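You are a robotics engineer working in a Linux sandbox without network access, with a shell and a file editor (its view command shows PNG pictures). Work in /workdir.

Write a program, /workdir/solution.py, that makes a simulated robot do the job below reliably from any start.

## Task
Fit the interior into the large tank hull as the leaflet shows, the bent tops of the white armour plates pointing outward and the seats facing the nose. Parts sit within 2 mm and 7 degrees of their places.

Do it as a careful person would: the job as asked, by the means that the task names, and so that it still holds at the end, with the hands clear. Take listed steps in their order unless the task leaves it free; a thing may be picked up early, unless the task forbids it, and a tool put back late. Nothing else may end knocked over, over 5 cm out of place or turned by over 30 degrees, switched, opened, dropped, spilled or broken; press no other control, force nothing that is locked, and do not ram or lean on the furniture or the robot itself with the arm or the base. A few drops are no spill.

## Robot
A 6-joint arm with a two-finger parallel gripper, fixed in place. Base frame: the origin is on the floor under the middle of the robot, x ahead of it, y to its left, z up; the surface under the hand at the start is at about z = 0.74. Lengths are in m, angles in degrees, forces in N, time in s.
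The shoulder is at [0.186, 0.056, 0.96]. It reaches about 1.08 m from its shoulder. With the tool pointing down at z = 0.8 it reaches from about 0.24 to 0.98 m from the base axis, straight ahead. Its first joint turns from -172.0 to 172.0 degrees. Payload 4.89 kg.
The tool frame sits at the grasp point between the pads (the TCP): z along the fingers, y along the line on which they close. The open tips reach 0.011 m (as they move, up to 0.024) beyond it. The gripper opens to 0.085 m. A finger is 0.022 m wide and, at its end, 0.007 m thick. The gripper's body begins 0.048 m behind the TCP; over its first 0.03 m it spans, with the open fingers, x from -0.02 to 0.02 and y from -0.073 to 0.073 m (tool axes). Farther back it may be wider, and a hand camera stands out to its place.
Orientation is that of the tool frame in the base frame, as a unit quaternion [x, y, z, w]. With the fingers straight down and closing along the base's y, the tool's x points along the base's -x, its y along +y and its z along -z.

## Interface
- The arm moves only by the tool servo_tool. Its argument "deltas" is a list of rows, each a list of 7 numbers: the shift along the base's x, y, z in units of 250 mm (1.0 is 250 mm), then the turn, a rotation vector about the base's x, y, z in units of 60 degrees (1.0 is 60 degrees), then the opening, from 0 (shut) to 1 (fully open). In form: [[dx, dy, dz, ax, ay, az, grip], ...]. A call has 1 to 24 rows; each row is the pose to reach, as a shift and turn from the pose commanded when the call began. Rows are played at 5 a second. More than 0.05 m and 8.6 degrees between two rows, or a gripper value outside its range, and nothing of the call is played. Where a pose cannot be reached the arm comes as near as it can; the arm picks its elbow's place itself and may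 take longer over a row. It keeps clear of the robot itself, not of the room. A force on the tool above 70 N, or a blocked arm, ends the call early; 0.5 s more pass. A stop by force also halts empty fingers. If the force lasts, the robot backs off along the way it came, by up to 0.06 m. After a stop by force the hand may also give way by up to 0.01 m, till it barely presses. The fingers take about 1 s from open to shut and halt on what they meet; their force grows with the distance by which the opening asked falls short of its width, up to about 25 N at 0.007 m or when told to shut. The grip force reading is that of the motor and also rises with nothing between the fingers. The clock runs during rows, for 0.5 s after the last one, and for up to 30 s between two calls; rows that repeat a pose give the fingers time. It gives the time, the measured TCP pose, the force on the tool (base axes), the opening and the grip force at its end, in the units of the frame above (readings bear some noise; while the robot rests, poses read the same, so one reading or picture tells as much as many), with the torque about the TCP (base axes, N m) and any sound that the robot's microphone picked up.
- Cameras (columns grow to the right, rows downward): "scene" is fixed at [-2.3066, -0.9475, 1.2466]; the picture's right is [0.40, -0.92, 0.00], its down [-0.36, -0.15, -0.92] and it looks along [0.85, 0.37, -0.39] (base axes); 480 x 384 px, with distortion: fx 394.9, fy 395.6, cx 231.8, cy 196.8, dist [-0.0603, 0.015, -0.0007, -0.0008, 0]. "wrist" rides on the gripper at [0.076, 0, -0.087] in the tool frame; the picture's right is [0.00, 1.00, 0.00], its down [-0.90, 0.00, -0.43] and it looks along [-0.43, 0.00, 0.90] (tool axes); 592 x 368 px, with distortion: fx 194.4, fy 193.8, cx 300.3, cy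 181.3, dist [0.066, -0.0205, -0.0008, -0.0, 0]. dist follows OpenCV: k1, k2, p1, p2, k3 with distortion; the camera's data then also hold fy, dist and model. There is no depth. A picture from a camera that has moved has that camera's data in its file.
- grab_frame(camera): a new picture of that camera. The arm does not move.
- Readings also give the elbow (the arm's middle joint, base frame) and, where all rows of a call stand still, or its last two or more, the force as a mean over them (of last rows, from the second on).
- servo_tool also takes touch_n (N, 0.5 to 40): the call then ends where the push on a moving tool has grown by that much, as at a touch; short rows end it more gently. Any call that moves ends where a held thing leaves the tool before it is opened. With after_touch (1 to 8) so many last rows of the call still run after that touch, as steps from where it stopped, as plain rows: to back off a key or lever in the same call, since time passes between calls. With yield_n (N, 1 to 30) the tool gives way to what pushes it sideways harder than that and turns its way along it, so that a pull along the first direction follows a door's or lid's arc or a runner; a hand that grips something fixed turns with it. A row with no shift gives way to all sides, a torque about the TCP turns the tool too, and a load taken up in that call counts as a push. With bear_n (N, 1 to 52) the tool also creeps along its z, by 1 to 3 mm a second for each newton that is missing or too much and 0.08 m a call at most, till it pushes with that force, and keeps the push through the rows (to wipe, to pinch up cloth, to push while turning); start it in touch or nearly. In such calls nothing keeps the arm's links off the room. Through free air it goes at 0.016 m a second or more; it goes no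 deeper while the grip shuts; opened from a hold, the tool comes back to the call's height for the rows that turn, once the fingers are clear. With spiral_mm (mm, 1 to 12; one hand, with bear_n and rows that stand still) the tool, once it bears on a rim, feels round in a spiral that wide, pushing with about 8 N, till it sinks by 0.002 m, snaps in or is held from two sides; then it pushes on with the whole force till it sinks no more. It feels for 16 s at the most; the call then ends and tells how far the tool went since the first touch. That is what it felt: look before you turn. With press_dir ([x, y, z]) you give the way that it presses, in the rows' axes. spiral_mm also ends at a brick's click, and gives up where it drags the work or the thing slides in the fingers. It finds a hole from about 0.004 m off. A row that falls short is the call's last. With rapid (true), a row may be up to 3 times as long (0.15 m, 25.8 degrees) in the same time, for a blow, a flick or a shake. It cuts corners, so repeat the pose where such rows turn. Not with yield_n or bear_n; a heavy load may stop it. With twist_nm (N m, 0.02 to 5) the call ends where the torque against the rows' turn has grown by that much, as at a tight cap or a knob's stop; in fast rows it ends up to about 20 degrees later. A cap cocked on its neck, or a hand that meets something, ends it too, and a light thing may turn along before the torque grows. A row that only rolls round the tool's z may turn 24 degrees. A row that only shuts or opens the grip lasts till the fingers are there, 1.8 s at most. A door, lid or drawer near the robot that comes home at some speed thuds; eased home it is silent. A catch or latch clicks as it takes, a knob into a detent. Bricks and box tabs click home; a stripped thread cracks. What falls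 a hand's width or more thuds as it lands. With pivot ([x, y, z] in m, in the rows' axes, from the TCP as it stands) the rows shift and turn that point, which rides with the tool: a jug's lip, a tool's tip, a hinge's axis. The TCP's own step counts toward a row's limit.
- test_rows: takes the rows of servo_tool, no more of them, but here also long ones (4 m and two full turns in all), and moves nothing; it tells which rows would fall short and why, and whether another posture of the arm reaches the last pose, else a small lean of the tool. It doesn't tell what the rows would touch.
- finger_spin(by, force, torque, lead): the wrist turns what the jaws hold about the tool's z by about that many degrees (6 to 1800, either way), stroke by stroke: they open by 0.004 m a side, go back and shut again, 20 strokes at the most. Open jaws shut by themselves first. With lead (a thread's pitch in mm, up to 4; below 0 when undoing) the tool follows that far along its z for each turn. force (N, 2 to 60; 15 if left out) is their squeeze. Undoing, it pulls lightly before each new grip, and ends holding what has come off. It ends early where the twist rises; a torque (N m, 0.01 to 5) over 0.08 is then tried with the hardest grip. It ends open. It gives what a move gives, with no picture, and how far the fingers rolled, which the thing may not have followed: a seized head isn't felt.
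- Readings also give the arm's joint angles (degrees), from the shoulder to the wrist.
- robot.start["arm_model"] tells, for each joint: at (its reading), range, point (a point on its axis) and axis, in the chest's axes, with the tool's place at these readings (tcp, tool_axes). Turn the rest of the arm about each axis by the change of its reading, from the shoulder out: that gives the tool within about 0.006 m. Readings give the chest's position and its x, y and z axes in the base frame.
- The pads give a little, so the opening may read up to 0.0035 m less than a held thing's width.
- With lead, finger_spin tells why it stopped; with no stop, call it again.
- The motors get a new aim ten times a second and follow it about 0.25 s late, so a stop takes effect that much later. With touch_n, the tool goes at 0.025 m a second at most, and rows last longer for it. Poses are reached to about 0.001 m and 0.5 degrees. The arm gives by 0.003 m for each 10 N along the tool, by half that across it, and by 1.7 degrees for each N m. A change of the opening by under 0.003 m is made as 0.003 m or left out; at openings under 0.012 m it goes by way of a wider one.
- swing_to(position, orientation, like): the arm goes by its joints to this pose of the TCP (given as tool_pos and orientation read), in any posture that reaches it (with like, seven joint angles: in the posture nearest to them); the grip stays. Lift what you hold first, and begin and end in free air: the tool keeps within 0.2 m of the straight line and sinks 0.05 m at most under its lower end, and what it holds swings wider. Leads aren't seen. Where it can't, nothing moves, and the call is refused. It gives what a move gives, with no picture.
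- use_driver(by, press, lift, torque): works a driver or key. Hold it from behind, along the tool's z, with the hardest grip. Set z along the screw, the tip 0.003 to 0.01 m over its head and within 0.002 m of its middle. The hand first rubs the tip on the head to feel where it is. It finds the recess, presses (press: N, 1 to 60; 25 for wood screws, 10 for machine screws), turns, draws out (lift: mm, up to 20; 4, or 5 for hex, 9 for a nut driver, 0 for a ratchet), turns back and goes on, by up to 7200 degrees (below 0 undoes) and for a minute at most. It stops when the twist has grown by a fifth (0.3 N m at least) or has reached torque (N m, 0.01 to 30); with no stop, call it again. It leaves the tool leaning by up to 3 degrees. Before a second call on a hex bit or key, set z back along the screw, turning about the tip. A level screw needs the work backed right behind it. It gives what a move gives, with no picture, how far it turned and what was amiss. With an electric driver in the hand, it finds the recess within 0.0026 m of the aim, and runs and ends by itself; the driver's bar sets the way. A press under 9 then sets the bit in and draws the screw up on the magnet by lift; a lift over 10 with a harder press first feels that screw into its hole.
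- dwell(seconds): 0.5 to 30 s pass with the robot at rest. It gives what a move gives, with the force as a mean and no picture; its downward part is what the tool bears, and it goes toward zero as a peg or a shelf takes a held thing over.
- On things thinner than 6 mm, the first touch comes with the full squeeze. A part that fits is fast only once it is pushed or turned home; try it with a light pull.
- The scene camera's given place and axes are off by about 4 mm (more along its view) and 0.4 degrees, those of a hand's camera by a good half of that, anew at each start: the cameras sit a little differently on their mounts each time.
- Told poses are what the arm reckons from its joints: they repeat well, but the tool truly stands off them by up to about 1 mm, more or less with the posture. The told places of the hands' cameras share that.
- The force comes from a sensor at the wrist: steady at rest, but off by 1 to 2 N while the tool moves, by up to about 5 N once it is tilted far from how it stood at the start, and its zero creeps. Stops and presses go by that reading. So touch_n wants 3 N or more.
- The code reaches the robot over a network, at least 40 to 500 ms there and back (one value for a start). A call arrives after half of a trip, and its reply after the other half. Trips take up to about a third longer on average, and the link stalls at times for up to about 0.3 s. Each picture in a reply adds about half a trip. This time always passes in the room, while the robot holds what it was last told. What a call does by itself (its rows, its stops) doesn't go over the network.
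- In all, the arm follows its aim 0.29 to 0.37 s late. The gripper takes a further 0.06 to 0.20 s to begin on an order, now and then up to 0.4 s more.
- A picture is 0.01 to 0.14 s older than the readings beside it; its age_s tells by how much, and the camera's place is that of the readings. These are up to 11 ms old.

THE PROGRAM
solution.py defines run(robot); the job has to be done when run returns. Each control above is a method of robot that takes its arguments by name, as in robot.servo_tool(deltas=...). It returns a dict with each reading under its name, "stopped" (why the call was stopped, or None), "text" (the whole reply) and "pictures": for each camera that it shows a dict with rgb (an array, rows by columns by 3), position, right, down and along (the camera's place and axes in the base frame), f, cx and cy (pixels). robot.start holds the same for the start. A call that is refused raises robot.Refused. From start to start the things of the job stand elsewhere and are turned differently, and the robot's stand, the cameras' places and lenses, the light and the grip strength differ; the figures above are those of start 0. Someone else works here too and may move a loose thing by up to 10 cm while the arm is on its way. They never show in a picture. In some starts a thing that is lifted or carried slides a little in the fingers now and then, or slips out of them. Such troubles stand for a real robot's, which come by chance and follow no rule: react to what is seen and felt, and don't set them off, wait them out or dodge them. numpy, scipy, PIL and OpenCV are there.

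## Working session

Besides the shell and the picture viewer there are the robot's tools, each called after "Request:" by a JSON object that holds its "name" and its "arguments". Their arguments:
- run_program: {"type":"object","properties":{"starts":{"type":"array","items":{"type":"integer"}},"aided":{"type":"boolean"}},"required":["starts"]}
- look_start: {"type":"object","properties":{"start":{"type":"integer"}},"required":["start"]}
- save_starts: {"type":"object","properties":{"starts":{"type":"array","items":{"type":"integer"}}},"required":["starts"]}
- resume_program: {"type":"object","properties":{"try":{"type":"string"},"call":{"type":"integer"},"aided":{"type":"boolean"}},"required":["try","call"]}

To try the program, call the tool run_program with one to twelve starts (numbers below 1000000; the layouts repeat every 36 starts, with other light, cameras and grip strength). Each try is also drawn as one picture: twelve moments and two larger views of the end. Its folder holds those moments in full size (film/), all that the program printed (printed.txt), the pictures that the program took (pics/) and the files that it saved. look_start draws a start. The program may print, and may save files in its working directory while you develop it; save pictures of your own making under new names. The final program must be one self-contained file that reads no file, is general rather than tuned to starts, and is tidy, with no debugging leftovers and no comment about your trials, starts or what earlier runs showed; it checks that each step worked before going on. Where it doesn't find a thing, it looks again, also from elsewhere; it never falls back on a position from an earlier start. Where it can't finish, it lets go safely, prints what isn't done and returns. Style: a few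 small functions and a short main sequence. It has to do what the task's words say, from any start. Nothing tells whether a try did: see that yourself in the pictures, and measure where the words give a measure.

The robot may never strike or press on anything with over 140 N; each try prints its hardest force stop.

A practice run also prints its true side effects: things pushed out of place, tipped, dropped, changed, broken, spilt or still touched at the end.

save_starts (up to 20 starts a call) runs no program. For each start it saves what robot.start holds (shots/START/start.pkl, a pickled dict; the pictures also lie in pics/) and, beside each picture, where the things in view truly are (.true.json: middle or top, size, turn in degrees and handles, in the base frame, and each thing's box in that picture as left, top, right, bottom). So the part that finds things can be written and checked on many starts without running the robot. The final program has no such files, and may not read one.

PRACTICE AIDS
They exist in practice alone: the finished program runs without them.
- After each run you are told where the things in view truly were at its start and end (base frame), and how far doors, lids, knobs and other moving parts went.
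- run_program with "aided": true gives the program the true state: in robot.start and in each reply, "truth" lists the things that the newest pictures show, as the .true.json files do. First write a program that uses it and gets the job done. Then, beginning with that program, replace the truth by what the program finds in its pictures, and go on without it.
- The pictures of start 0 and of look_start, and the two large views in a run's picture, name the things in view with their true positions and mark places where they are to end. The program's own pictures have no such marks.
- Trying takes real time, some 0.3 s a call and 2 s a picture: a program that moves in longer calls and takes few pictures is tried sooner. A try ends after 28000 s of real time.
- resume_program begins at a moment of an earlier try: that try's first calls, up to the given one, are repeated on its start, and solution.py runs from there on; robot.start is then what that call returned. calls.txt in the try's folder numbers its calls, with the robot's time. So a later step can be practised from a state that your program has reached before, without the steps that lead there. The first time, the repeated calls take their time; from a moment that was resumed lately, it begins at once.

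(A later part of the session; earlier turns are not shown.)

```bash
cd /workdir; cat src/e_find.py
```

```text
# ---------------------------------------------------------------- finding the parts by their paints

DICE = np.random.default_rng(0)
LINE_WORTH = 8
FINE = (12, 4), (8, 3), (5, 2.5), (5, 2), (5, 1.2)
QUARTER_TURNS = pose(turn=Rotation.create_group('O').as_rotvec(True))


def tints(colours):
    return 100 * np.log(colours + 12) @ np.float32([[1 / 3, .5, -.5], [1 / 3, 0, 1], [1 / 3, -.5, -.5]])


def balance_white(arm, views):
    """Takes the light's colour from the mat and the table."""
    spots = DICE.uniform((-400, -240, 0), (400, 135, 0), (1500, 3))
    spots[:, 2] = ground(spots)
    seen = [(tints(view.colours(view.pixels(spots[None])))[0], view.sees(spots, FIXTURES)) for view in views]
    arm.cast_of_light = np.mean([np.median(np.vstack([tint[k & (spots[:, 2] == z)] for tint, k in seen]), 0)
                                 for z in (0, -8)], 0)


def ground(points):
    """The height of table, mat or hull floor under the points."""
    x, y, z = np.moveaxis(points, -1, 0)
    height = np.where((np.abs(x) < 400) & (np.abs(y + 45) < 150), 0., -8.)
    return np.where((np.abs(x + 8) < 160) & (np.abs(y) < 60) & (z > 15), FLOOR_Z, height)


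def lines_in(colours, expected):
    """How strongly a line runs through or near each pixel, for eight directions. Expected lines count less."""
    across, down = (cv2.Sobel(np.log(colours + 25), -1, k, 1 - k) / 8 for k in (1, 0))
    lines = []
    for turn in np.arange(8) * np.pi / 8:
        rise = norm(down * np.cos(turn) - across * np.sin(turn), axis=2)
        rise -= norm(down * np.sin(turn) + across * np.cos(turn), axis=2)
        line = np.float32(np.clip(rise / .12, 0, 1) * np.where(expected, .7, 1))
        lines.append(.6 * line + .4 * cv2.blur(cv2.dilate(line, np.ones((3, 3))), (5, 5)))
    return np.array(lines)


class Evidence:
    """For a window of one picture: how much better each paint explains a pixel than the known bodies do."""

    def __init__(self, view, bodies, centre=None, half=80, cell=1.2):
        self.at, self.f, self.size = view.at, view.f / 2, view.size // 2
        if centre is not None:
            sight = centre - self.at[:3, 3]
            self.at = nudged(self.at, 0, unit(np.cross(self.at[:3, 2], sight)) * angle(self.at[:3, 2], sight))
            self.f, self.size = norm(sight) / cell, np.full(2, int(2 * half / cell))
        grid = np.stack(np.meshgrid(*map(np.arange, self.size)), -1)
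        rays = np.dstack([(grid - self.size / 2 + .5) / self.f, np.ones(grid.shape[:2])]) @ self.at[:3, :3].T
        pixels = view.flatten(1000 * rays @ view.at[:3, :3])
        self.rays = rays.reshape(-1, 3)
        depth, paint = cast(self.at[:3, 3], self.rays, [*bodies, view.hand])
        paint, tint = paint.reshape(grid.shape[:2]), tints(view.colours(pixels)) - view.arm.cast_of_light
        misfit = {p: 3.5 * np.log1p((((tint - c[:3]) / c[3:]) ** 2).sum(-1) / 4) for p, c in PAINTS.items()}
        fit = {p: -np.log(np.prod(c[3:])) - misfit[p] for p, c in PAINTS.items()}
        fit[ANY] = fit[HAND] = np.max(list(fit.values()), 0)
        fit[SIDE] = np.max([fit[WOOD], fit[FLOOR]], 0)
        near = {p: cv2.dilate(np.uint8(paint == p), np.ones((3, 3))) > 0 for p in np.unique(paint)}
        known = np.max([np.where(mask, fit[p], -99) for p, mask in near.items()], 0)
        border = np.sum(list(near.values()), 0) > 1
        self.gain = np.zeros((GREY + 1, *paint.shape), np.float32)
        for p in range(WHITE, GREY + 1):
            worst = np.clip(.8 - misfit[p] / 3, -.25 if p == METAL else -1, 0)
            best = np.clip(1.45 - misfit[p] / 7, .5, 1)
            self.gain[p] = np.clip((fit[p] - known) / 3, worst, np.where(border, .2, best))
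        self.lines = lines_in(view.colours(pixels), border)
        self.gain[WHITE] -= np.float32(.5) * self.lines.max(0) ** 2
        hidden = near.get(HAND, False) | ~view.inside(pixels, 6)
        hidden[[0, -1]] = hidden[:, [0, -1]] = True
        self.depth = np.where(hidden, 0, depth.reshape(paint.shape)).astype(np.float32).ravel()

    def lookup(self, local):
        """For points in the window's frame (coordinates first): their pixels' numbers, and whether they show."""
        scale = self.f / np.maximum(local[2], 1)
        column, row = (np.clip(local[k] * scale + self.size[k] / 2, 0, self.size[k] - 1).astype(np.int32) for k in (0, 1))
        index = row * self.size[0] + column
        return index, local[2] < self.depth[index] + 3 * (self.depth[index] > 0)

    def support(self, shape, poses, stress=1):
        """For each pose: the area that speaks for it, less that against it, and the area seen.
        Brass, which alone tells a radiator's top, counts stress times."""
        points, area, paint = shape.skin(shape.grain)
        local, eye = self.relative(shape, poses)
        weight = np.float32(np.maximum(eye @ area.T, 0)) * shape.exposure(shape.grain)[0][(eye @ BEARINGS.T).argmax(1)]
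        index, shows = self.lookup(local @ np.float32([*points.T, np.ones(len(points))]))
        weight *= shows * np.where(paint == BRASS, stress, 1)
        return np.array([(weight * self.gain.ravel()[index + paint * self.depth.size]).sum(1), weight.sum(1)])

    def contour(self, shape, poses):
        """For each pose: the length of its edges that lie on lines, less that of those that don't."""
        points, along = shape.outline(shape.grain)[:2]
        local, eye = self.relative(shape, poses)
        index, shows = self.lookup(local @ np.float32([*points.T, np.ones(len(points))]))
        x, y = local[:2, :, :3] @ np.float32(along.T)
        weight = np.hypot(x, y) * shows * shape.exposure(shape.grain)[1][(eye @ BEARINGS.T).argmax(1)]
        direction = np.int32(np.arctan2(y, x) * (8 / np.pi) + 8.5) % 8
        return (weight * (self.lines.ravel()[index + direction * self.depth.size] - .3)).sum(1) * shape.grain

    def relative(self, shape, poses):
        """The poses in the window's frame (coordinates first), and the bearing of the eye from each."""
        local = np.float32(inv(self.at) @ poses)
        eye = -np.einsum('nji,nj->ni', local[:, :3, :3], local[:, :3, 3]) - shape.middle
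        return local[:, :3].swapaxes(0, 1), np.float32(unit(eye))


def find_leaflet(views):
    evidence, best = [Evidence(view, FIXTURES) for view in views], pose((0, 200, -8))
    samples = [(e.at[:3, 3], e.rays[::7], e.depth[::7], e.gain[WHITE].ravel()[::7]) for e in evidence]
    for size in (80, 50, 25, 12, 6, 3):
        shake = DICE.normal(size=(60, 3)) * size
        best = max([best, *best @ pose(shake * (1, .5, 0), shake * (0, 0, .15))], key=lambda at: sum(
            gain[cast(eye, rays, [Body(SHEET, at)])[0] < depth].sum() for eye, rays, depth, gain in samples))
    return Body(LEAFLET, best)


def views_of(point, views, bodies, count=4):
    clear = [view for view in views if view.sees(point + 12 * BEARINGS[100::20], bodies).mean() > .5]
    return sorted(clear, key=lambda view: norm(view.at[:3, 3] - point))[:count]


def relief(centre, bodies, half=30, cell=2.5):
    """A function that gives the height of the bodies' tops under points near the centre."""
    eye = centre + 5000 * Z
    rays = np.c_[(np.argwhere(np.ones((2 * half + 1,) * 2)) - half) * cell, np.full((2 * half + 1) ** 2, -5000)]
    tops = np.maximum(eye[2] - 5000 * cast(eye, rays, bodies)[0], -8).reshape(2 * half + 1, -1)

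    def height(points):
        cells = np.clip((points[..., :2] - centre[:2]) / cell + half + .5, 0, 2 * half).astype(int)
        return tops[cells[..., 0], cells[..., 1]]

    return height


def hover(shape, poses, surface=ground):
    """How far the shape is above the surface at each pose."""
    points = apply(poses, shape.outline(12)[0])
    return (points[..., 2] - surface(points)).min(-1)


def sunk(shape, poses, surface=ground):
    """The poses, let down onto the surface."""
    return pose(-hover(shape, poses, surface)[..., None] * Z) @ poses


def likeness(shape, poses, evidence):
    return np.mean([e.support(shape, poses)[0] + LINE_WORTH * e.contour(shape, poses) for e in evidence], 0)


def batched(function, poses, size=500):
    return np.concatenate([function(poses[first:first + size]) for first in range(0, len(poses), size)])


def climb(shape, poses, evidence, surface, rounds):
    """Keeps the best poses and shakes them, ever more gently, toward where paints and lines fit."""
    def merit(trials):
        trials[:, 2, 3] -= np.minimum(hover(shape, trials), 0)
        support = likeness(shape, trials, evidence)
        return support - np.abs(support) * np.clip(hover(shape, trials, surface), 0, 15) / 50

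    score = batched(merit, poses)
    for keep, tries, size in rounds:
        order, middles = np.argsort(-score)[:10 * keep + 400], apply(poses, shape.middle[None])[:, 0]
        kept = []
        while len(order) and len(kept) < keep:
            kept.append(order[0])
            alike = np.einsum('nij,ij->n', poses[order, :3, :3], poses[order[0], :3, :3]) > 2.85
            order = order[~alike | (norm(middles[order] - middles[order[0]], axis=1) > 10)]
        shake = DICE.normal(size=(2, len(kept), tries, 3)) * size * DICE.uniform(.3, 1, (len(kept), tries, 1))
        shake[:, :, 0] = 0
        pivots = middles[kept, None]
        trials = pose(pivots + shake[0] * (1, 1, .5), shake[1] * (1.5, 1.5, 2)) @ pose(-pivots) @ poses[kept, None]
        scores = batched(merit, trials.reshape(-1, 4, 4)).reshape(len(kept), tries)
        poses, score = trials[np.arange(len(kept)), scores.argmax(1)], scores.max(1)
    return poses[np.argsort(-score)]


class Sighting(Body):
    """A part fitted to its edges, with how well paints and edges bear it out."""
    slotted = False

    def __init__(self, name, at, views, evidence, others, rounds=((2.5, 0), (1.5, 0), (1, 0)), **limits):
        body, self.edges, _ = fit_edges(views, Body(SHAPES[name], at), others, rounds, **limits)
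        super().__init__(body.shape, body.at)
        support, self.seen = np.mean([e.support(self.shape, self.at[None], 12) for e in evidence], 0)[:, 0]
        buried = (gap(apply(self.at, self.shape.skin(8)[0]), others, 1, (RACK, RIM)) < -2.5).mean()
        in_hull = ground(self.middle) == FLOOR_Z
        support += .45 * self.seen * (in_hull and self.shape.solids[0].paint != WHITE)
        self.name, self.views, self.paints = name, views, support / max(self.seen, self.shape.radius ** 2 / 5)
        self.merit = support * (.2 + self.edges) ** 2 * max(1 - 5 * buried, 0) * (1.05 if self.at[2, 2] > .9 else 1)
        self.trust = min(self.paints + (.4 if in_hull else .2), self.edges) - 3 * buried


def likeliest(sightings):
    return max(filter(None, sightings), key=lambda seen: seen.merit, default=None)


def standing(name, at, views, evidence, others):
    """The part as the pictures show it if it stands in a rack or socket at that pose, where a thin one may lean."""
    slab = SHAPES[name].solids[0]
    size, corners = (slab.hi - slab.lo)[:2], apply(at, slab.corners)
    across, thin = at[:3, size.argmin()], size.min() < 10
    axes = np.array([np.cross(across, Z), across, Z]).T
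    foot = apply(inv(at), np.r_[corners.mean(0)[:2], corners[:, 2].min() + 3][None])[0]
    limits = dict(freedom=(.8, .5, .4, 2 if thin else .3, .1, .6), axes=axes, about=foot)
    best = max((Sighting(name, nudged(at, 0, lean * axes[:, 0], foot), views, evidence, others, **limits)
                for lean in ((0, -3, 3, -6, 6) if thin else (0,))), key=lambda seen: seen.edges)
    best.merit, best.trust, best.slotted = 1.25 * best.merit, best.trust + .1, True
    return best


def slotted(name, at, views, evidence, others):
    """What the pictures show in the racks and sockets that are close to the pose."""
    shape, slots = SHAPES[name], racks_for(name) + [goal for kind, goals in STEPS if kind == name for goal in goals]
    return [standing(name, slot.at, views, evidence, others) for slot in slots
            if norm(Body(shape, slot.at).middle - Body(shape, at).middle) < 15 and norm(rotvec(slot.at @ inv(at))) < 25]


def track(name, at, views, others):
    """The part as the pictures show it close to a known pose."""
    evidence = [Evidence(view, others, Body(SHAPES[name], at).middle) for view in views]
    return likeliest([Sighting(name, at, views, evidence, others), *slotted(name, at, views, evidence, others)])


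def polished(part, evidence, others, tries):
    """Shakes a pose whose edges fit poorly, for one that fits better."""
    for _ in range(tries):
        if part.edges < .85:
            shaken = nudged(part.at, DICE.normal(0, 1.5, 3), DICE.normal(0, 4, 3), part.shape.middle)
            part = likeliest([part, Sighting(part.name, shaken, part.views, evidence, others)])
    return part


def lookalikes(name):
    return ['medium plate', 'short plate'] if name in ('medium plate', 'short plate') else [name]


def search(names, centre, views, others, tumbled=False):
    """The likeliest of the named parts about the centre, or None. If tumbled, it may lie any way up on anything."""
    views = views_of(centre, views, others)
    evidence, found = [Evidence(view, others, centre) for view in views], []
    surface, effort = relief(centre, others), 4 if tumbled else 1
    for name in names if views else ():
        shape, count = SHAPES[name], 2500 * effort ** 2
        turns = shape.rests()[DICE.integers(len(shape.rests()), size=count)]
        if tumbled:
            turns[::2, :3, :3] = Rotation.from_quat(DICE.normal(size=(count // 2, 4))).as_matrix()
        poses = pose(centre + DICE.normal(0, shape.radius / 3.5, (count, 3)), np.outer(DICE.uniform(0, 360, count), Z))
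        poses = batched(lambda some: sunk(shape, some, surface if tumbled else ground), poses @ turns @ pose(-shape.middle))
        poses[:, 2, 3] -= tumbled * DICE.exponential(5, count)
        poses = climb(shape, poses, evidence, surface, [(k * effort, 16, size) for k, size in ((60, 7), (40, 5), (30, 4))])
        found.append((likeness(shape, poses[:1], evidence)[0], name, poses))
    sightings = []
    for support, name, poses in found:
        if support > max(50, .6 * max(f[0] for f in found)):
            shape, rounds = SHAPES[name], [(k * effort, 30, size) for k, size in FINE]
            poses = climb(shape, poses, evidence, surface, rounds)[:2 + effort]
            pivot = shape.solids[0].corners.mean(0)
            turned = (poses[:3, None] @ pose(pivot) @ QUARTER_TURNS @ pose(-pivot)).reshape(-1, 4, 4)
            turned = climb(shape, turned, evidence, surface, rounds)[:2 + effort]
            sightings += [Sighting(name, at, views, evidence, others) for at in (*poses, *turned)]
    best = likeliest(sightings)
    if not best or best.trust < .25:
        return best
    best = polished(best, evidence, others, 6 * effort)
    flipped = nudged(best.at, 0, 180 * best.at[:3, 0], best.shape.middle)
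    return likeliest([best, Sighting(best.name, flipped, views, evidence, others),
                      *(seen for at in (best.at, flipped) for seen in slotted(best.name, at, views, evidence, others))])


def blots(views, bodies, lo, hi):
    """Points between two corners that show an unexplained paint from all sides, and how strongly."""
    grid = np.stack(np.meshgrid(np.arange(lo[0], hi[0], 5.), np.arange(lo[1], hi[1], 5.), (0, 12, 26, 42, 60)), -1)
    total, count = np.zeros(grid.shape[:3] + (DARK + 1,)), np.zeros(grid.shape[:3] + (1,))
    for view in views:
        evidence = Evidence(view, bodies)
        local = apply(inv(evidence.at), grid)
        index, shows = evidence.lookup(np.moveaxis(local, -1, 0))
        weight = (shows * (250 / np.maximum(norm(local, axis=-1), 150)) ** 2)[..., None]
        total, count = total + weight * evidence.gain[:DARK + 1].reshape(DARK + 1, -1).T[index], count + weight
    strength = cv2.GaussianBlur(np.maximum(total / (count + .3), 0).reshape(*grid.shape[:2], -1), (0, 0), 1.2)
    strength = strength.reshape(-1, DARK + 1)
    strong = strength.sum(1) > .25
    return grid.reshape(-1, 3)[strong], strength[strong]


def find_parts(names, views, known, lo=(-500, -250), hi=(520, 200)):
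    """Looks for the named parts in the racks, then wherever the pictures show something unexplained."""
    names, found = list(names), []

    def accept(part):
        found.append(part)
        names.remove(next(name for name in (part.name, *lookalikes(part.name)) if name in names))

    def kinds(paints):
        return sorted({kind for n in names for kind in lookalikes(n) if any(s.paint in paints for s in SHAPES[n].solids)})

    for name, x, y, *_ in RACKS:
        others, centre = known + found, np.array([x, y, 30.])
        near = views_of(centre, views, others) if name in names else []
        if near:
            evidence = [Evidence(view, others, centre) for view in near]
            best = likeliest(standing(name, pose((x, y, 0), yaw * Z), near, evidence, others) for yaw in (0, 180))
            if best.trust > .65:
                accept(best)
    points, strength = blots(views, known + found, lo, hi)
    untried, doubtful = np.ones(len(points), bool), []
    for _ in range(2 * len(names) + 6 if len(points) else 0):
        wanted = np.isin(np.arange(DARK + 1), [solid.paint for name in names for solid in SHAPES[name].solids])
        promise = untried * (gap(points, found, 13) > 12) * (strength @ wanted)
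        if promise.max() < .25:
            break
        centre = points[promise.argmax()]
        close = norm(points - centre, axis=1) < 25
        amounts = strength[close & untried].sum(0) * wanted
        paints = np.flatnonzero(amounts > .3 * amounts.max())
        best = search(kinds(paints), centre, views, known + found)
        if best and best.trust > .68:
            accept(best)
            close &= norm(points - centre, axis=1) < 8
        else:
            doubtful.append((promise.max() + (best.trust if best else 0), centre, paints))
        untried &= ~close
    for _, centre, paints in sorted(doubtful, key=lambda spot: -spot[0])[:len(names) + 3]:
        if kinds(paints) and gap(centre[None], found) > 8:
            best = search(kinds(paints), centre, views, known + found, tumbled=True)
            if best and best.trust > .5:
                accept(best)
    return found
```

```bash
cd /workdir; cat src/f_plan.py
```

```text
# ---------------------------------------------------------------- planning how to take and set down a part

def plate_faces(half):
    return [(Y, (0, 4.4, 51), 12.8, 5, 0), (X, (0, 4.4, 51), 2 * half, 5, 0), (X, (0, 0, 30), 2 * half, 2, 1),
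            (X, (0, 0, 9), 2 * half, 2, 2), (Z, (0, 0, 28), 56, 2, 1), (Y, (0, 0, 25), 4, 8, 2)]


BULKHEAD_FACES = [(X, (0, y, z), 4, 5, 1) for y, z in ((-34, 47), (34, 47), (-46, 27), (46, 27))] + [
    (Z, (0, y, 27), 54, 2, 1) for y in (-44, 0, 44)]

# Faces that the pads can press: closing axis, middle, distance apart, half size, and how much worse than the best.
FACES = {
    'gearbox': [(X, (0, 0, 30), 34, 10, 0), (X, (0, 0, 18), 34, 10, .5), (Z, (0, 0, 26), 52, 1, 1)],
    'engine': [(Y, (0, 0, 38), 45.8, 4, 0), (X, (0, 0, 21), 80, 8, 2)],
    'air cleaner': [(pose(turn=a * Z)[:3, 0], (0, 0, 9), 33.6, 2, 0) for a in range(0, 180, 45)],
    'radiator': [(Y, (0, 0, 47), 10, 6, 0), (X, (0, 0, 44), 76, 4, 2), (X, (0, 0, 27), 76, 4, 2)],
    'locker': [(X, (0, 0, 13), 22, 7, 0), (Y, (0, 0, 10), 56, 8, .5), (Z, (0, 0, 10.4), 20.9, 8, .5)],
    'seat': [(Y, (-9, 0, 32), 26, 3, .3), (Y, (-5, 0, 13), 26, 5, 0), (X, (-9.6, 0, 35), 6.8, 5, 2),
             (X, (0, 0, 8), 26, 4, 1)],
    'fan bulkhead': [(X, (0, 0, 43), 9, 5, 0), *BULKHEAD_FACES],
    'engine bulkhead': [(X, (0, 0, 46), 4, 7, 0), *BULKHEAD_FACES],
    'long plate': plate_faces(26), 'medium plate': plate_faces(20), 'short plate': plate_faces(15)}

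STANDOFF, MOVE_COST, BLOCKED_COST = 45, 6, 30

Grip = namedtuple('Grip', 'at width cost')
Step = namedtuple('Step', 'grip exit station blocker')


def opened(width, tight=False):
    """The opening for reaching round a part, or for just letting go of it."""
    return int(np.clip(width + (5.5 if tight else 8), 9, 85))


@lru_cache(1)
def grips_of(name):
    """Tool poses in the part's frame that touch it with the pads alone."""
    grips, edges = [], SHAPES[name].outline(5)[0]
    for axis, middle, width, size, penalty in FACES[name]:
        across = unit(np.cross(axis, Z + 1e-6 * X))
        frame = pose(middle)
        frame[:3, :3] = np.array([across, axis, np.cross(across, axis)]).T
        turn, aside, depth = np.array(list(product(np.arange(0, 360, 11.25), (-9, -5, 0, 5, 9), (1, 3, 6, 10, 15)))).T
        tools = frame @ pose(turn=np.outer(turn, Y)) @ pose(np.c_[aside, 0 * aside, depth - tip(width)])
        cost = penalty + 10 / (np.minimum(11 - np.abs(aside), depth) + size)
        bare = gap(apply(inv(tools), edges), [Body(hand_shape(round(width + 4)))], 2).min(1) > 1.1
        grips += [Grip(tool @ roll, width, c) for roll in pose(turn=[0 * Z, 180 * Z]) for tool, c in zip(tools[bare], cost[bare])]
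    return grips


def arm_room(arm, tools, bodies, slack=0):
    """How much room the wrist's joints have at each tool pose; none where the arm does not get there."""
    joints, _, good = posture(arm.bench @ tools, slack)
    return np.where(good, gap(apply(inv(arm.bench), joints), bodies, 120).min(1) - 72 + slack, -99)


def room(shape, poses, bodies, reach=6, hollow=()):
    """The least distance between the shape at any of the poses and the bodies."""
    points = apply(poses, shape.outline(5)[0])
    least = gap(points, bodies, reach, hollow).min()
    lo, hi = points.min((0, 1)) - reach, points.max((0, 1)) + reach
    for body in bodies:
        edges, *_, paint = body.shape.outline(4)
        edges = apply(body.at, edges[~np.isin(paint, hollow)])
        edges = edges[((edges > lo) & (edges < hi)).all(1)]
        if len(edges):
            least = min(least, gap(apply(inv(poses), edges), [Body(shape)], reach).min())
    return least


def rising(exit):
    """The shifts on the way from where a part lies up into the open."""
    return pose([exit * k / 3 + 2 * Z for k in (1, 2, 3)] + [exit + z * Z for z in (6, 12, 20, 30, 42, 56, 72)])


def way_out(part, bodies):
    """The sideways shift after which nothing is above the part."""
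    exits = [0 * X] + [pose(turn=a * Z)[:3, 0] * far for far in (5, 12, 25, 40, 60) for a in range(0, 360, 45)]
    rooms = (room(part.shape, rising(exit) @ part.at, bodies, 1, (RACK, RIM)) for exit in exits)
    return next((exit for exit, free in zip(exits, rooms) if free > -1.2), 0 * X)


def free_spots(part, bodies, count=4):
    """The roomiest places on level ground, well apart from each other."""
    spots = np.array([(x, y, 0.) for x in range(-480, 400, 10) for y in range(-150, 60, 10)])
    spots[:, 2] = ground(spots)
    level = np.ptp(ground(spots[:, None] + (part.shape.radius + 8) * unit(BEARINGS[::10] * (1, 1, 0))), axis=1) == 0
    tall = [Body(STANDS, pose(20 * Z)), *(b for b in bodies if b.shape is not TABLE)]
    free = np.min([gap(spots + z * Z, tall, 110) for z in (5, 25)], 0)
    merit = np.where(level & (free > part.shape.radius + 10), free - norm(spots - part.middle, axis=1) / 25, -np.inf)
    chosen = []
    while len(chosen) < count and np.isfinite(merit.max()):
        chosen.append(spots[merit.argmax()])
        merit[norm(spots - chosen[-1], axis=1) < 150] = -np.inf
    return chosen


def stopovers(part, bodies):
    """Where the part can be set down on its way: in an empty rack that fits it, or on free ground."""
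    shape = part.shape
    stations = [rack for rack in racks_for(part.name) if room(shape, rising(0 * X) @ rack.at, bodies, 4, (RACK,)) > 1.9]
    firm = [rest[2] for rest in shape.rests(12)] + [part.at[2]]
    rests = [rest for rest in shape.rests() if angle(np.array(firm)[:, :3], rest[2, :3]).min() < 10]
    for spot, rest, yaw in product(free_spots(part, bodies), rests, range(0, 360, 45)):
        at = pose(spot, yaw * Z) @ rest @ pose(-shape.middle)
        stations.append(Station(pose((spot[2] - apply(at, shape.corners)[:, 2].min()) * Z) @ at, 0, 0))
    return stations


def rough_costs(arm, station, grips, tools, corners, bodies):
    """What each grip costs at the station, judged by lean, reach and the room at the hand's corners."""
    tools, cost = station.at @ tools, np.full(len(tools), np.inf)
    lean = angle(tools[:, :3, 2], -Z)
    k = np.flatnonzero((lean < 65) & (np.abs(tools[:, 2, 1]) < .6))
    k = k[arm.reaches(tools[k]) & arm.reaches(pose(90 * Z) @ tools[k])]
    points = apply(station.at, corners[k])
    over = (points[..., 2] - ground(points)).min(1)
    k, points, over = k[over > .7], points[over > .7], over[over > .7]
    if len(k):
        free = gap(points, [b for b in bodies if b.shape is not TABLE], 6).min(1)
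        squint = angle(tools[k, :3, :3] @ (-.6, 0, .8), -Z)
        awkward = (lean[k] / (35 if station.depth else 50)) ** 2 + lean[k] / 90 + (squint / 60) ** 2
        cost[k] = np.where(free > .8, awkward + 3 / np.maximum(free, .8) + 1.5 / np.minimum(over, 4), np.inf)
    return cost


def exact_cost(arm, tool, opening, exit, fixed, loose):
    """What the hand's way in and out adds to the cost, and the loose part that is in that way, if any."""
    back = tool @ pose(np.outer((0, -8, -18, -30, -STANDOFF), Z))
    path = np.vstack([back, pose([25 * Z, 55 * Z]) @ back[-1], rising(exit)[[2, 4, 6, 8]] @ tool])
    hand = hand_shape(opening)
    if arm_room(arm, path, fixed).min() < 0 or room(hand, path, [b for b in fixed if b.shape is TABLE]) < .5:
        return np.inf, None
    free = room(hand, path, [b for b in fixed if b.shape is not TABLE])
    if free < .8:
        return np.inf, None
    tightest, blocker = min([(room(hand, path, [b]), b) for b in loose if norm(b.middle - tool[:3, 3]) < 200],
                            key=lambda pair: pair[0], default=(9, None))
    return (BLOCKED_COST, blocker) if tightest < .8 else (max(3 / min(free, tightest) - 1, 0), None)


def cheapest(cost, extra, goal):
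    """The (station, grip) pairs of the cheapest chain of moves from station 0 to a goal."""
    to_go = np.where(goal, 0, np.inf)
    for _ in range(3):
        onward = cost + (to_go + extra)[:, None]
        held, next_station = onward.min(0), onward.argmin(0)
        to_go = np.where(goal, 0, (cost + held).min(1) + MOVE_COST)
    chain, here = [], 0
    while np.isfinite(to_go[0]) and not goal[here]:
        grip = (cost[here] + held).argmin()
        chain += [(here, grip), (next_station[grip], grip)]
        here = next_station[grip]
    return chain


def plan(arm, part, goals, fixed, loose, whim=0):
    """The first move toward one of the goals; without goals, to any stopover. Whim varies the choice."""
    grips = grips_of(part.name)
    tools = np.array([g.at for g in grips])
    corners = np.float32([apply(g.at, np.resize(hand_shape(opened(g.width, True)).corners, (96, 3))) for g in grips])
    stations = [Station(part.at, 0, 0), *goals, *stopovers(part, fixed + loose)]
    goal = np.array([0 < k <= (len(goals) or len(stations)) for k in range(len(stations))])
    exit = way_out(part, fixed)
    cost = np.array([rough_costs(arm, station, grips, tools, corners, fixed) for station in stations])
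    cost += np.array([g.cost for g in grips]) / 2 + whim * DICE.uniform(size=len(grips))
    cost[1:1 + len(goals)] += [10 * ('plate' in part.name and g.width > 25) for g in grips]
    blockers, extra = {}, np.array([station.cost for station in stations])
    for _ in range(1500):
        chain = cheapest(cost, extra, goal)
        fresh = [pair for pair in chain if pair not in blockers]
        if not fresh:
            break
        s, g = fresh[0]
        opening = opened(grips[g].width, goal[s])
        more, blockers[s, g] = exact_cost(arm, stations[s].at @ tools[g], opening, exit * (s == 0), fixed, loose)
        cost[s, g] += more
    if fresh or not chain:
        raise Trouble(f'no way was found to take the {part.name}')
    way = np.vstack([rising(exit)[3:] @ part.at, rising(0 * X) @ stations[chain[1][0]].at])
    covers = [b for b in loose if room(part.shape, way, [b], 1) < -1]
    blocker = next(filter(None, covers + [blockers[pair] for pair in chain]), None)
    DEBUG['chain'] = [(stations[s], grips[g], cost[s, g]) for s, g in chain], len(blockers)  #D
    return Step(grips[chain[0][1]], exit, stations[chain[1][0]], blocker)
```

```bash
cd /workdir; cat src/g_do.py
```

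```text
# ---------------------------------------------------------------- moving about and looking

HOME = upright((0, -120, 200), -90)

# Where the camera goes to see the whole bench: x, y, heading, lean.
ROUND = [(0, -190, -90, 0), (-200, -190, -90, 0), (-400, -190, -90, 0), (-400, 90, 90, 0), (-200, 90, 90, 0),
         (-120, 40, 90, -35), (120, 40, 90, -35), (0, 90, 90, 0), (200, 90, 90, 0), (400, 90, 90, 0),
         (400, -190, -90, 0), (200, -190, -90, 0)]


def travel(arm, goal, bodies, *load):
    """Goes up, across and down to a tool pose, no higher than needed. The load is in the tool frame."""
    moving = [Body(hand_shape(round(max(arm.opening, arm.grip)))), *load]

    def raised(tool, height):
        lowest = min(apply(tool @ b.at, b.shape.corners)[:, 2].min() for b in moving)
        return pose(max(height - lowest, 0) * Z) @ tool

    for margin, via, height in product((13, 3), ([], [HOME]), (70, 90, 115, 145, 180)):
        stops = [raised(tool, height) for tool in (arm.at, *via, goal)]
        path = inv(arm.bench) @ np.vstack([
            between(arm.bench @ a, arm.bench @ b, np.linspace(0, 1, 16 + int(norm(a - b) / 20)))
            for a, b in zip(stops, stops[1:])])
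        if (arm_room(arm, path, bodies, 7).min() > 0
                and all(room(b.shape, path @ b.at, bodies, 14) > margin for b in moving)):
            if not arm.move(*stops, goal):
                raise Trouble('the arm was stopped on its way')
            return
    raise Trouble('no free way was found for the arm')


def look_round(arm, bodies):
    views, base = [], inv(arm.bench)[:3, 3] * (1, 1, 0)
    changes = sorted(product(range(-90, 91, 15), (0, -10, 10, -20), range(0, 151, 30)), key=lambda c: np.abs(c).sum())
    turn, tilt, back = np.array(changes).T
    for x, y, heading, lean in ROUND:
        tools = upright((0, 0, 0), heading + turn, lean + tilt)
        eyes = (x, y, 250) + DICE.uniform(-12, 12, 3) + np.outer(back, unit(base - (x, y, 0)))
        tools[:, :3, 3] = eyes - (tools @ MOUNT)[:, :3, 3]
        free = arm_room(arm, tools, bodies) > 10
        if free.any():
            travel(arm, tools[free.argmax()], bodies)
            views.append(arm.picture())
    return views


def look_at(arm, scene, target, whim=0, earlier=()):
    """Two pictures of a body, from either side of it and away from where earlier ones were taken."""
    heading, lean, far = np.array(list(product(range(0, 360, 20), (0, -20, 20, -35), (1, 1.25, 1.5)))).T
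    sights = far[:, None, None] * np.array([(-70, -45, 155), (70, -45, 155)])
    tools = upright(target.middle, heading, lean)[:, None] @ MOUNT @ pose(-sights) @ inv(MOUNT)
    tools[..., :3, 3] -= (upright((0, 0, 0), heading, lean) @ MOUNT)[:, None, :3, 3]
    points, area, _ = target.shape.skin(10)
    points, area, bodies = apply(target.at, points), area @ target.at[:3, :3].T, scene.bodies(but=target)

    def shown(eye):
        return np.maximum(area @ unit(eye - target.middle), 0) @ (cast(eye, points - eye, bodies)[0] > .95)

    cost = np.full(len(tools), np.inf)
    for k in np.flatnonzero(arm.reaches(tools).all(1)):
        eyes = (tools[k] @ MOUNT)[:, :3, 3]
        turning = abs(posture(arm.bench @ tools[k, 0])[1] - posture(arm.told)[1])
        repeats = sum(np.exp(-norm(eyes - view.at[:3, 3], axis=1) / 50).sum() for view in earlier)
        cost[k] = (abs(lean[k]) / 40 + 2 * far[k] + turning / 200 + 3 * repeats + whim * DICE.uniform()
                   - np.log([shown(eye) + 50 for eye in eyes]).sum())
    bodies = scene.bodies()
    for k in np.argsort(cost)[:np.isfinite(cost).sum()]:
        if arm_room(arm, tools[k], bodies).min() > 5 and room(hand_shape(round(arm.grip)), tools[k], bodies, 19) > 18:
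            views = []
            for tool in sorted(tools[k], key=lambda tool: norm(tool - arm.at)):
                travel(arm, tool, bodies)
                views.append(arm.picture())
            return views
    raise Trouble('no place was found to look from')


class Scene:
    """What is known to stand on the bench."""

    def __init__(self):
        self.fixtures, self.fitted, self.loose = list(FIXTURES), {}, []

    def fixed(self):
        return [*self.fixtures, *self.fitted.values()]

    def bodies(self, but=None):
        return [b for b in self.fixed() + self.loose if b is not but]

    def missing(self):
        names = Counter(name for name, _ in STEPS) - Counter(part.name for part in [*self.fitted.values(), *self.loose])
        return list(names.elements())

    def survey(self, views):
        self.loose = []
        self.loose = find_parts(self.missing(), views, self.bodies())
        note('found', *self.loose)  #D

    def follow(self, part, views):
        """Puts a loose part where new pictures show it, or forgets it if they show that it is gone."""
        others = self.bodies(but=part)
        if len(views_of(part.middle, views, others)) > 1:
            seen = track(part.name, part.at, views, others)
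            note('follow', part, '->', seen)  #D
            if not .3 < seen.trust < .6:
                self.loose.remove(part)
                self.loose += [seen] if seen.trust >= .6 else []


def clear_fit(name):
    """The share of a part's edges that fits when its pose is right. Dark, rounded parts show fewer."""
    return .6 if name in ('gearbox', 'seat', 'radiator') else .72


def set_up(arm, scene):
    find_hull(arm)
    views, wide = study_hull(arm), look_round(arm, scene.bodies())
    calibrate(arm, views + wide, (5, 5, 1.5, 2))
    balance_white(arm, wide)
    scene.fixtures.append(find_leaflet(sorted(wide, key=lambda view: -view.at[1, 2])[:6]))
    scene.survey(wide)


def inspect(arm, scene, part, whim):
    """Looks at a loose part from close by, from more sides if in doubt. Gives it anew, or None if it isn't there."""
    views, spot = look_at(arm, scene, part, whim), part.middle
    for other in [p for p in scene.loose if p is not part and norm(p.middle - spot) < 90]:
        scene.follow(other, views)
    others = scene.bodies(but=part)
    seen = track(part.name, part.at, views, others)
    first = seen  #D
    if seen.trust < .9:
        seen = likeliest([seen, search(lookalikes(part.name), spot, views, others)])
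    note('check', part, '->', first, seen)  #D
    for _ in range(2):
        if .3 < seen.trust and min(seen.trust + .1, seen.edges + .1 * seen.slotted) < clear_fit(seen.name):
            views = views + look_at(arm, scene, part, whim, views)
            rivals = [search(lookalikes(part.name), at, views, others, tumbled=True) for at in (spot, seen.middle)]
            seen = likeliest([*rivals, *(track(p.name, p.at, views, others) for p in (part, seen))])
            note('again', *rivals, seen)  #D
    scene.loose.remove(part)
    scene.loose += [seen] if seen.trust > .5 else []
    if scene.missing():
        scene.loose += find_parts(scene.missing(), views, scene.bodies(), spot - 150, spot + 150)
    return seen if seen in scene.loose else None


def candidate(arm, scene, name, goal, whim):
    """The loose part to try next for a socket. If none is known, the whole bench is searched again."""
    for _ in range(3):
        count = Counter(part.name for part in scene.loose + list(scene.fitted.values()))
        parts = ([part for part in scene.loose if part.name == name]
                 or [part for part in scene.loose if part.name in lookalikes(name) and count[part.name] > 2])
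        if parts:
            return min(parts, key=lambda part: norm(part.middle - goal.at[:3, 3]) * (1 + whim * DICE.uniform()))
        scene.survey(look_round(arm, scene.bodies()))
    raise Trouble(f'no {name} was found')


# ---------------------------------------------------------------- handling a part

SQUEEZE = 3.2

# The limits for merely checking that a part is at a pose.
AS_IS = dict(rounds=((1.5, 0), (1, 0)), freedom=(.2, .2, .2, .4, .4, .4))

# The shifts that are tried in turn when a foot lands on a rim.
FEELERS = 1.1 * np.array([0 * X, X, -X, Y, -Y, 0 * X, X + Y, -X - Y, X - Y, Y - X, 2 * X, -2 * X, 2 * Y, -2 * Y])


def let_go(arm, opening):
    arm.set_grip(opening)
    arm.move(arm.at @ pose(-12 * Z), arm.at @ pose(-STANDOFF * Z), step=12)


def pinch(arm, width):
    """Closes in two steps to a little under the width, for a hard squeeze breaks the parts."""
    arm.set_grip(width + 2.3)
    if arm.opening < width + 3.3:
        arm.set_grip(width - SQUEEZE)
    return holds(arm, width)


def holds(arm, width):
    return abs(arm.opening - width) < 1.8


def reach_round(arm, scene, part, grip):
    """Brings the open fingers round the part. Gives it as a body in the tool frame."""
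    arm.grip, others = opened(grip.width), scene.bodies(but=part)
    travel(arm, part.at @ grip.at @ pose(-STANDOFF * Z), scene.bodies())
    view = arm.picture()
    seen = track(part.name, part.at, [*part.views, view], others)
    alone = Sighting(part.name, seen.at, [view], [Evidence(view, others, seen.middle)], others, **AS_IS)
    note('before', part, seen, alone)  #D
    if alone.trust < .35 or norm(seen.middle - part.middle) > 4:
        raise Trouble(f'the {part.name} is not where it was')
    tool = seen.at @ grip.at
    arm.move(tool @ pose(-30 * Z), tool, touch_n=4)
    short = (inv(arm.at) @ tool)[:3, 3]
    note('reached', short, arm.force)  #D
    if norm(short) > 2.5:
        let_go(arm, arm.grip)
        raise Trouble(f'the fingers met something at the {part.name}')
    return Body(part.shape, pose(short * (1, 0, 1)) @ inv(grip.at))


def in_hand(arm, scene, name, held):
    """The held part as a new picture shows it, in case it has slid in the fingers."""
    view, at, others = arm.picture(), arm.at @ held.at, scene.bodies()
    evidence = [Evidence(view, others, Body(held.shape, at).middle)]
    still = Sighting(name, at, [view], evidence, others, **AS_IS)
    starts = [pose(-drop * Z) @ arm.at @ pose(turn=turn * Y) @ held.at for drop in (0, 3, 7) for turn in (0, -8, 8)]
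    slid = max((Sighting(name, start, [view], evidence, others, freedom=(1.5, .1, 1.5, .1, 3, .1), axes=arm.at[:3, :3])
                for start in starts), key=lambda seen: seen.edges)
    change = inv(arm.at) @ slid.at @ inv(held.at)  #D
    note('in hand', still, slid, apply(change, held.middle[None])[0] - held.middle, rotvec(change)[1], arm.opening)  #D
    return Body(held.shape, inv(arm.at) @ slid.at) if slid.edges > max(still.edges + .2, clear_fit(name) + .03) else held


def lower(arm, held, station):
    """Lowers the part onto the station, feeling for the socket if it lands on the rim."""
    def over(height, shift=0 * X):
        return pose(height * Z + shift) @ station.at @ inv(held.at)

    def height():
        return (arm.at @ held.at - station.at)[2, 3]

    arm.move(over(62), over(station.depth + 4), touch_n=5)
    note('hover', (arm.at - over(station.depth + 4))[:3, 3])  #D
    if height() > station.depth + 12:
        return False
    for count, shift in enumerate(FEELERS):
        arm.move(over(max(station.depth, height()) + 2, shift), step=4)
        arm.move(over(-2, shift), step=1.3, touch_n=3.5)
        note('landed', shift[:2], (arm.at @ held.at - station.at)[:3, 3], arm.force)  #D
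        if 1.2 < height() < station.depth + 1:
            arm.move(over(-1.5, shift), step=.8, touch_n=8, yield_n=1)
            note('pushed', (arm.at @ held.at - station.at)[:3, 3], arm.force)  #D
        if height() < (station.depth - 3 if count < 5 else max(station.depth, 7.5) + .5) or not station.depth:
            return True
    return False


def carry(arm, scene, name, held, step):
    """Lifts the gripped part and lowers it at the station."""
    lifted = arm.move(*rising(step.exit)[[2, 5]] @ arm.at, touch_n=12)
    note('lifted', lifted, step.grip.width, arm.opening, arm.force)  #D
    if not lifted:
        raise Trouble(f'the {name} could not be lifted')
    travel(arm, pose(70 * Z) @ step.station.at @ inv(held.at), scene.bodies(), held)
    held = in_hand(arm, scene, name, held)
    if not (holds(arm, step.grip.width) and lower(arm, held, step.station)):
        raise Trouble(f'the {name} did not go into its place')


def put_back(arm, scene, held, origin):
    """Lowers the held part where it was taken from or, failing that, where it is."""
    if norm((arm.at - origin)[:2, 3]) > 3:
        with suppress(Trouble):
            arm.move(pose(25 * Z) @ arm.at, step=10, touch_n=12)
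            travel(arm, pose(70 * Z) @ origin, scene.bodies(), held)
    arm.move(pose((origin - arm.at)[2, 3] * Z) @ arm.at, step=3, touch_n=4)


def transfer(arm, scene, part, step):
    """Takes the part to the step's station. If that fails, it is put back, or noted where it fell."""
    held, width = reach_round(arm, scene, part, step.grip), step.grip.width
    origin = arm.at
    if not pinch(arm, width):
        note('pinched', width, arm.opening)  #D
        let_go(arm, opened(width))
        raise Trouble(f'the {part.name} was not gripped well')
    scene.loose.remove(part)
    try:
        carry(arm, scene, part.name, held, step)
        part.at = step.station.at
    except Trouble:
        if holds(arm, width):
            put_back(arm, scene, held, origin)
            part.at = arm.at @ held.at
        else:
            part.at = sunk(part.shape, arm.at @ held.at, relief(arm.at[:3, 3], scene.bodies()))
        raise
    finally:
        scene.loose.append(part)
        let_go(arm, opened(width, tight=True))


def seated(part, goals):
    """Whether the part's foot is down in one of the goals. A thin part leans a little in its socket's play."""
    return any(norm((part.at - goal.at)[:3, 3] * (1, 1, 1.6)) < 3 and norm(rotvec(part.at @ inv(goal.at))) < 7.5
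               for goal in goals)


def fit(arm, scene, name, goals):
    """Brings a part of that name into its socket, by way of racks or free ground where need be."""
    part, troubles = None, 0
    for _ in range(30):
        try:
            part = part if part in scene.loose else candidate(arm, scene, name, goals[0], troubles)
            part = inspect(arm, scene, part, troubles)
            if part and part.name == name and seated(part, goals):
                return part
            if part:
                part = advance(arm, scene, part, goals * (part.name == name), troubles)
        except Trouble as trouble:
            print(trouble)
            troubles += 1
            if troubles > 7:
                break
    raise Trouble(f'the {name} could not be fitted')


def advance(arm, scene, part, goals, whim):
    """Moves the part a step toward its goals, or aside if it has none. Gives the part to look at next."""
    step = plan(arm, part, goals, scene.fixed(), [other for other in scene.loose if other is not part], whim)
    note('plan', part, DEBUG['chain'], step.exit, step.blocker)  #D
    if step.blocker:
        return step.blocker
    transfer(arm, scene, part, step)
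    return part if goals else None


def review(arm, scene):
    """Looks over all fitted parts once more. One that has been knocked out of its place counts as loose again."""
    views = [view for number in (1, 5, 7) for view in look_at(arm, scene, scene.fitted[number])]
    for number, part in list(scene.fitted.items()):
        goals, others = STEPS[number][1], scene.bodies(but=part)
        near = views_of(part.middle + 15 * Z, views, others)
        seen = near and track(part.name, part.at, near, others)
        note('review', part, seen, len(near))  #D
        if seen and not (seen.trust > .5 and seated(seen, goals)):
            scene.loose.append(scene.fitted.pop(number))
            seen = inspect(arm, scene, part, 0)
            if seen and (seated(seen, goals) or seen.edges < clear_fit(seen.name)):
                scene.loose.remove(seen)
                scene.fitted[number] = part


def assemble(arm, scene):
    for _ in range(3):
        for number, (name, goals) in enumerate(STEPS):
            if number not in scene.fitted:
                part = scene.fitted[number] = fit(arm, scene, name, goals)
                scene.loose.remove(part)
                goal = min(goals, key=lambda goal: norm(goal.at - part.at))  #D
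                note('SEATED', part, part.middle - Body(part.shape, goal.at).middle, rotvec(part.at @ inv(goal.at)))  #D
        review(arm, scene)
        if len(scene.fitted) == len(STEPS):
            return


def withdraw(arm, scene):
    try:
        travel(arm, HOME, scene.bodies())
    except Trouble:
        arm.move(pose(40 * Z) @ arm.at, touch_n=5)


def run(robot):
    arm, scene = Arm(robot), Scene()
    DEBUG['arm'], DEBUG['scene'] = arm, scene  #D
    try:
        set_up(arm, scene)
        assemble(arm, scene)
    except Trouble as trouble:
        print(trouble)
    if scene.fitted or scene.loose:
        withdraw(arm, scene)
    left = [name for number, (name, _) in enumerate(STEPS) if number not in scene.fitted]
    print('Not fitted: ' + ', '.join(left) if left else 'All parts are fitted.')
    arm.picture()  #D
```

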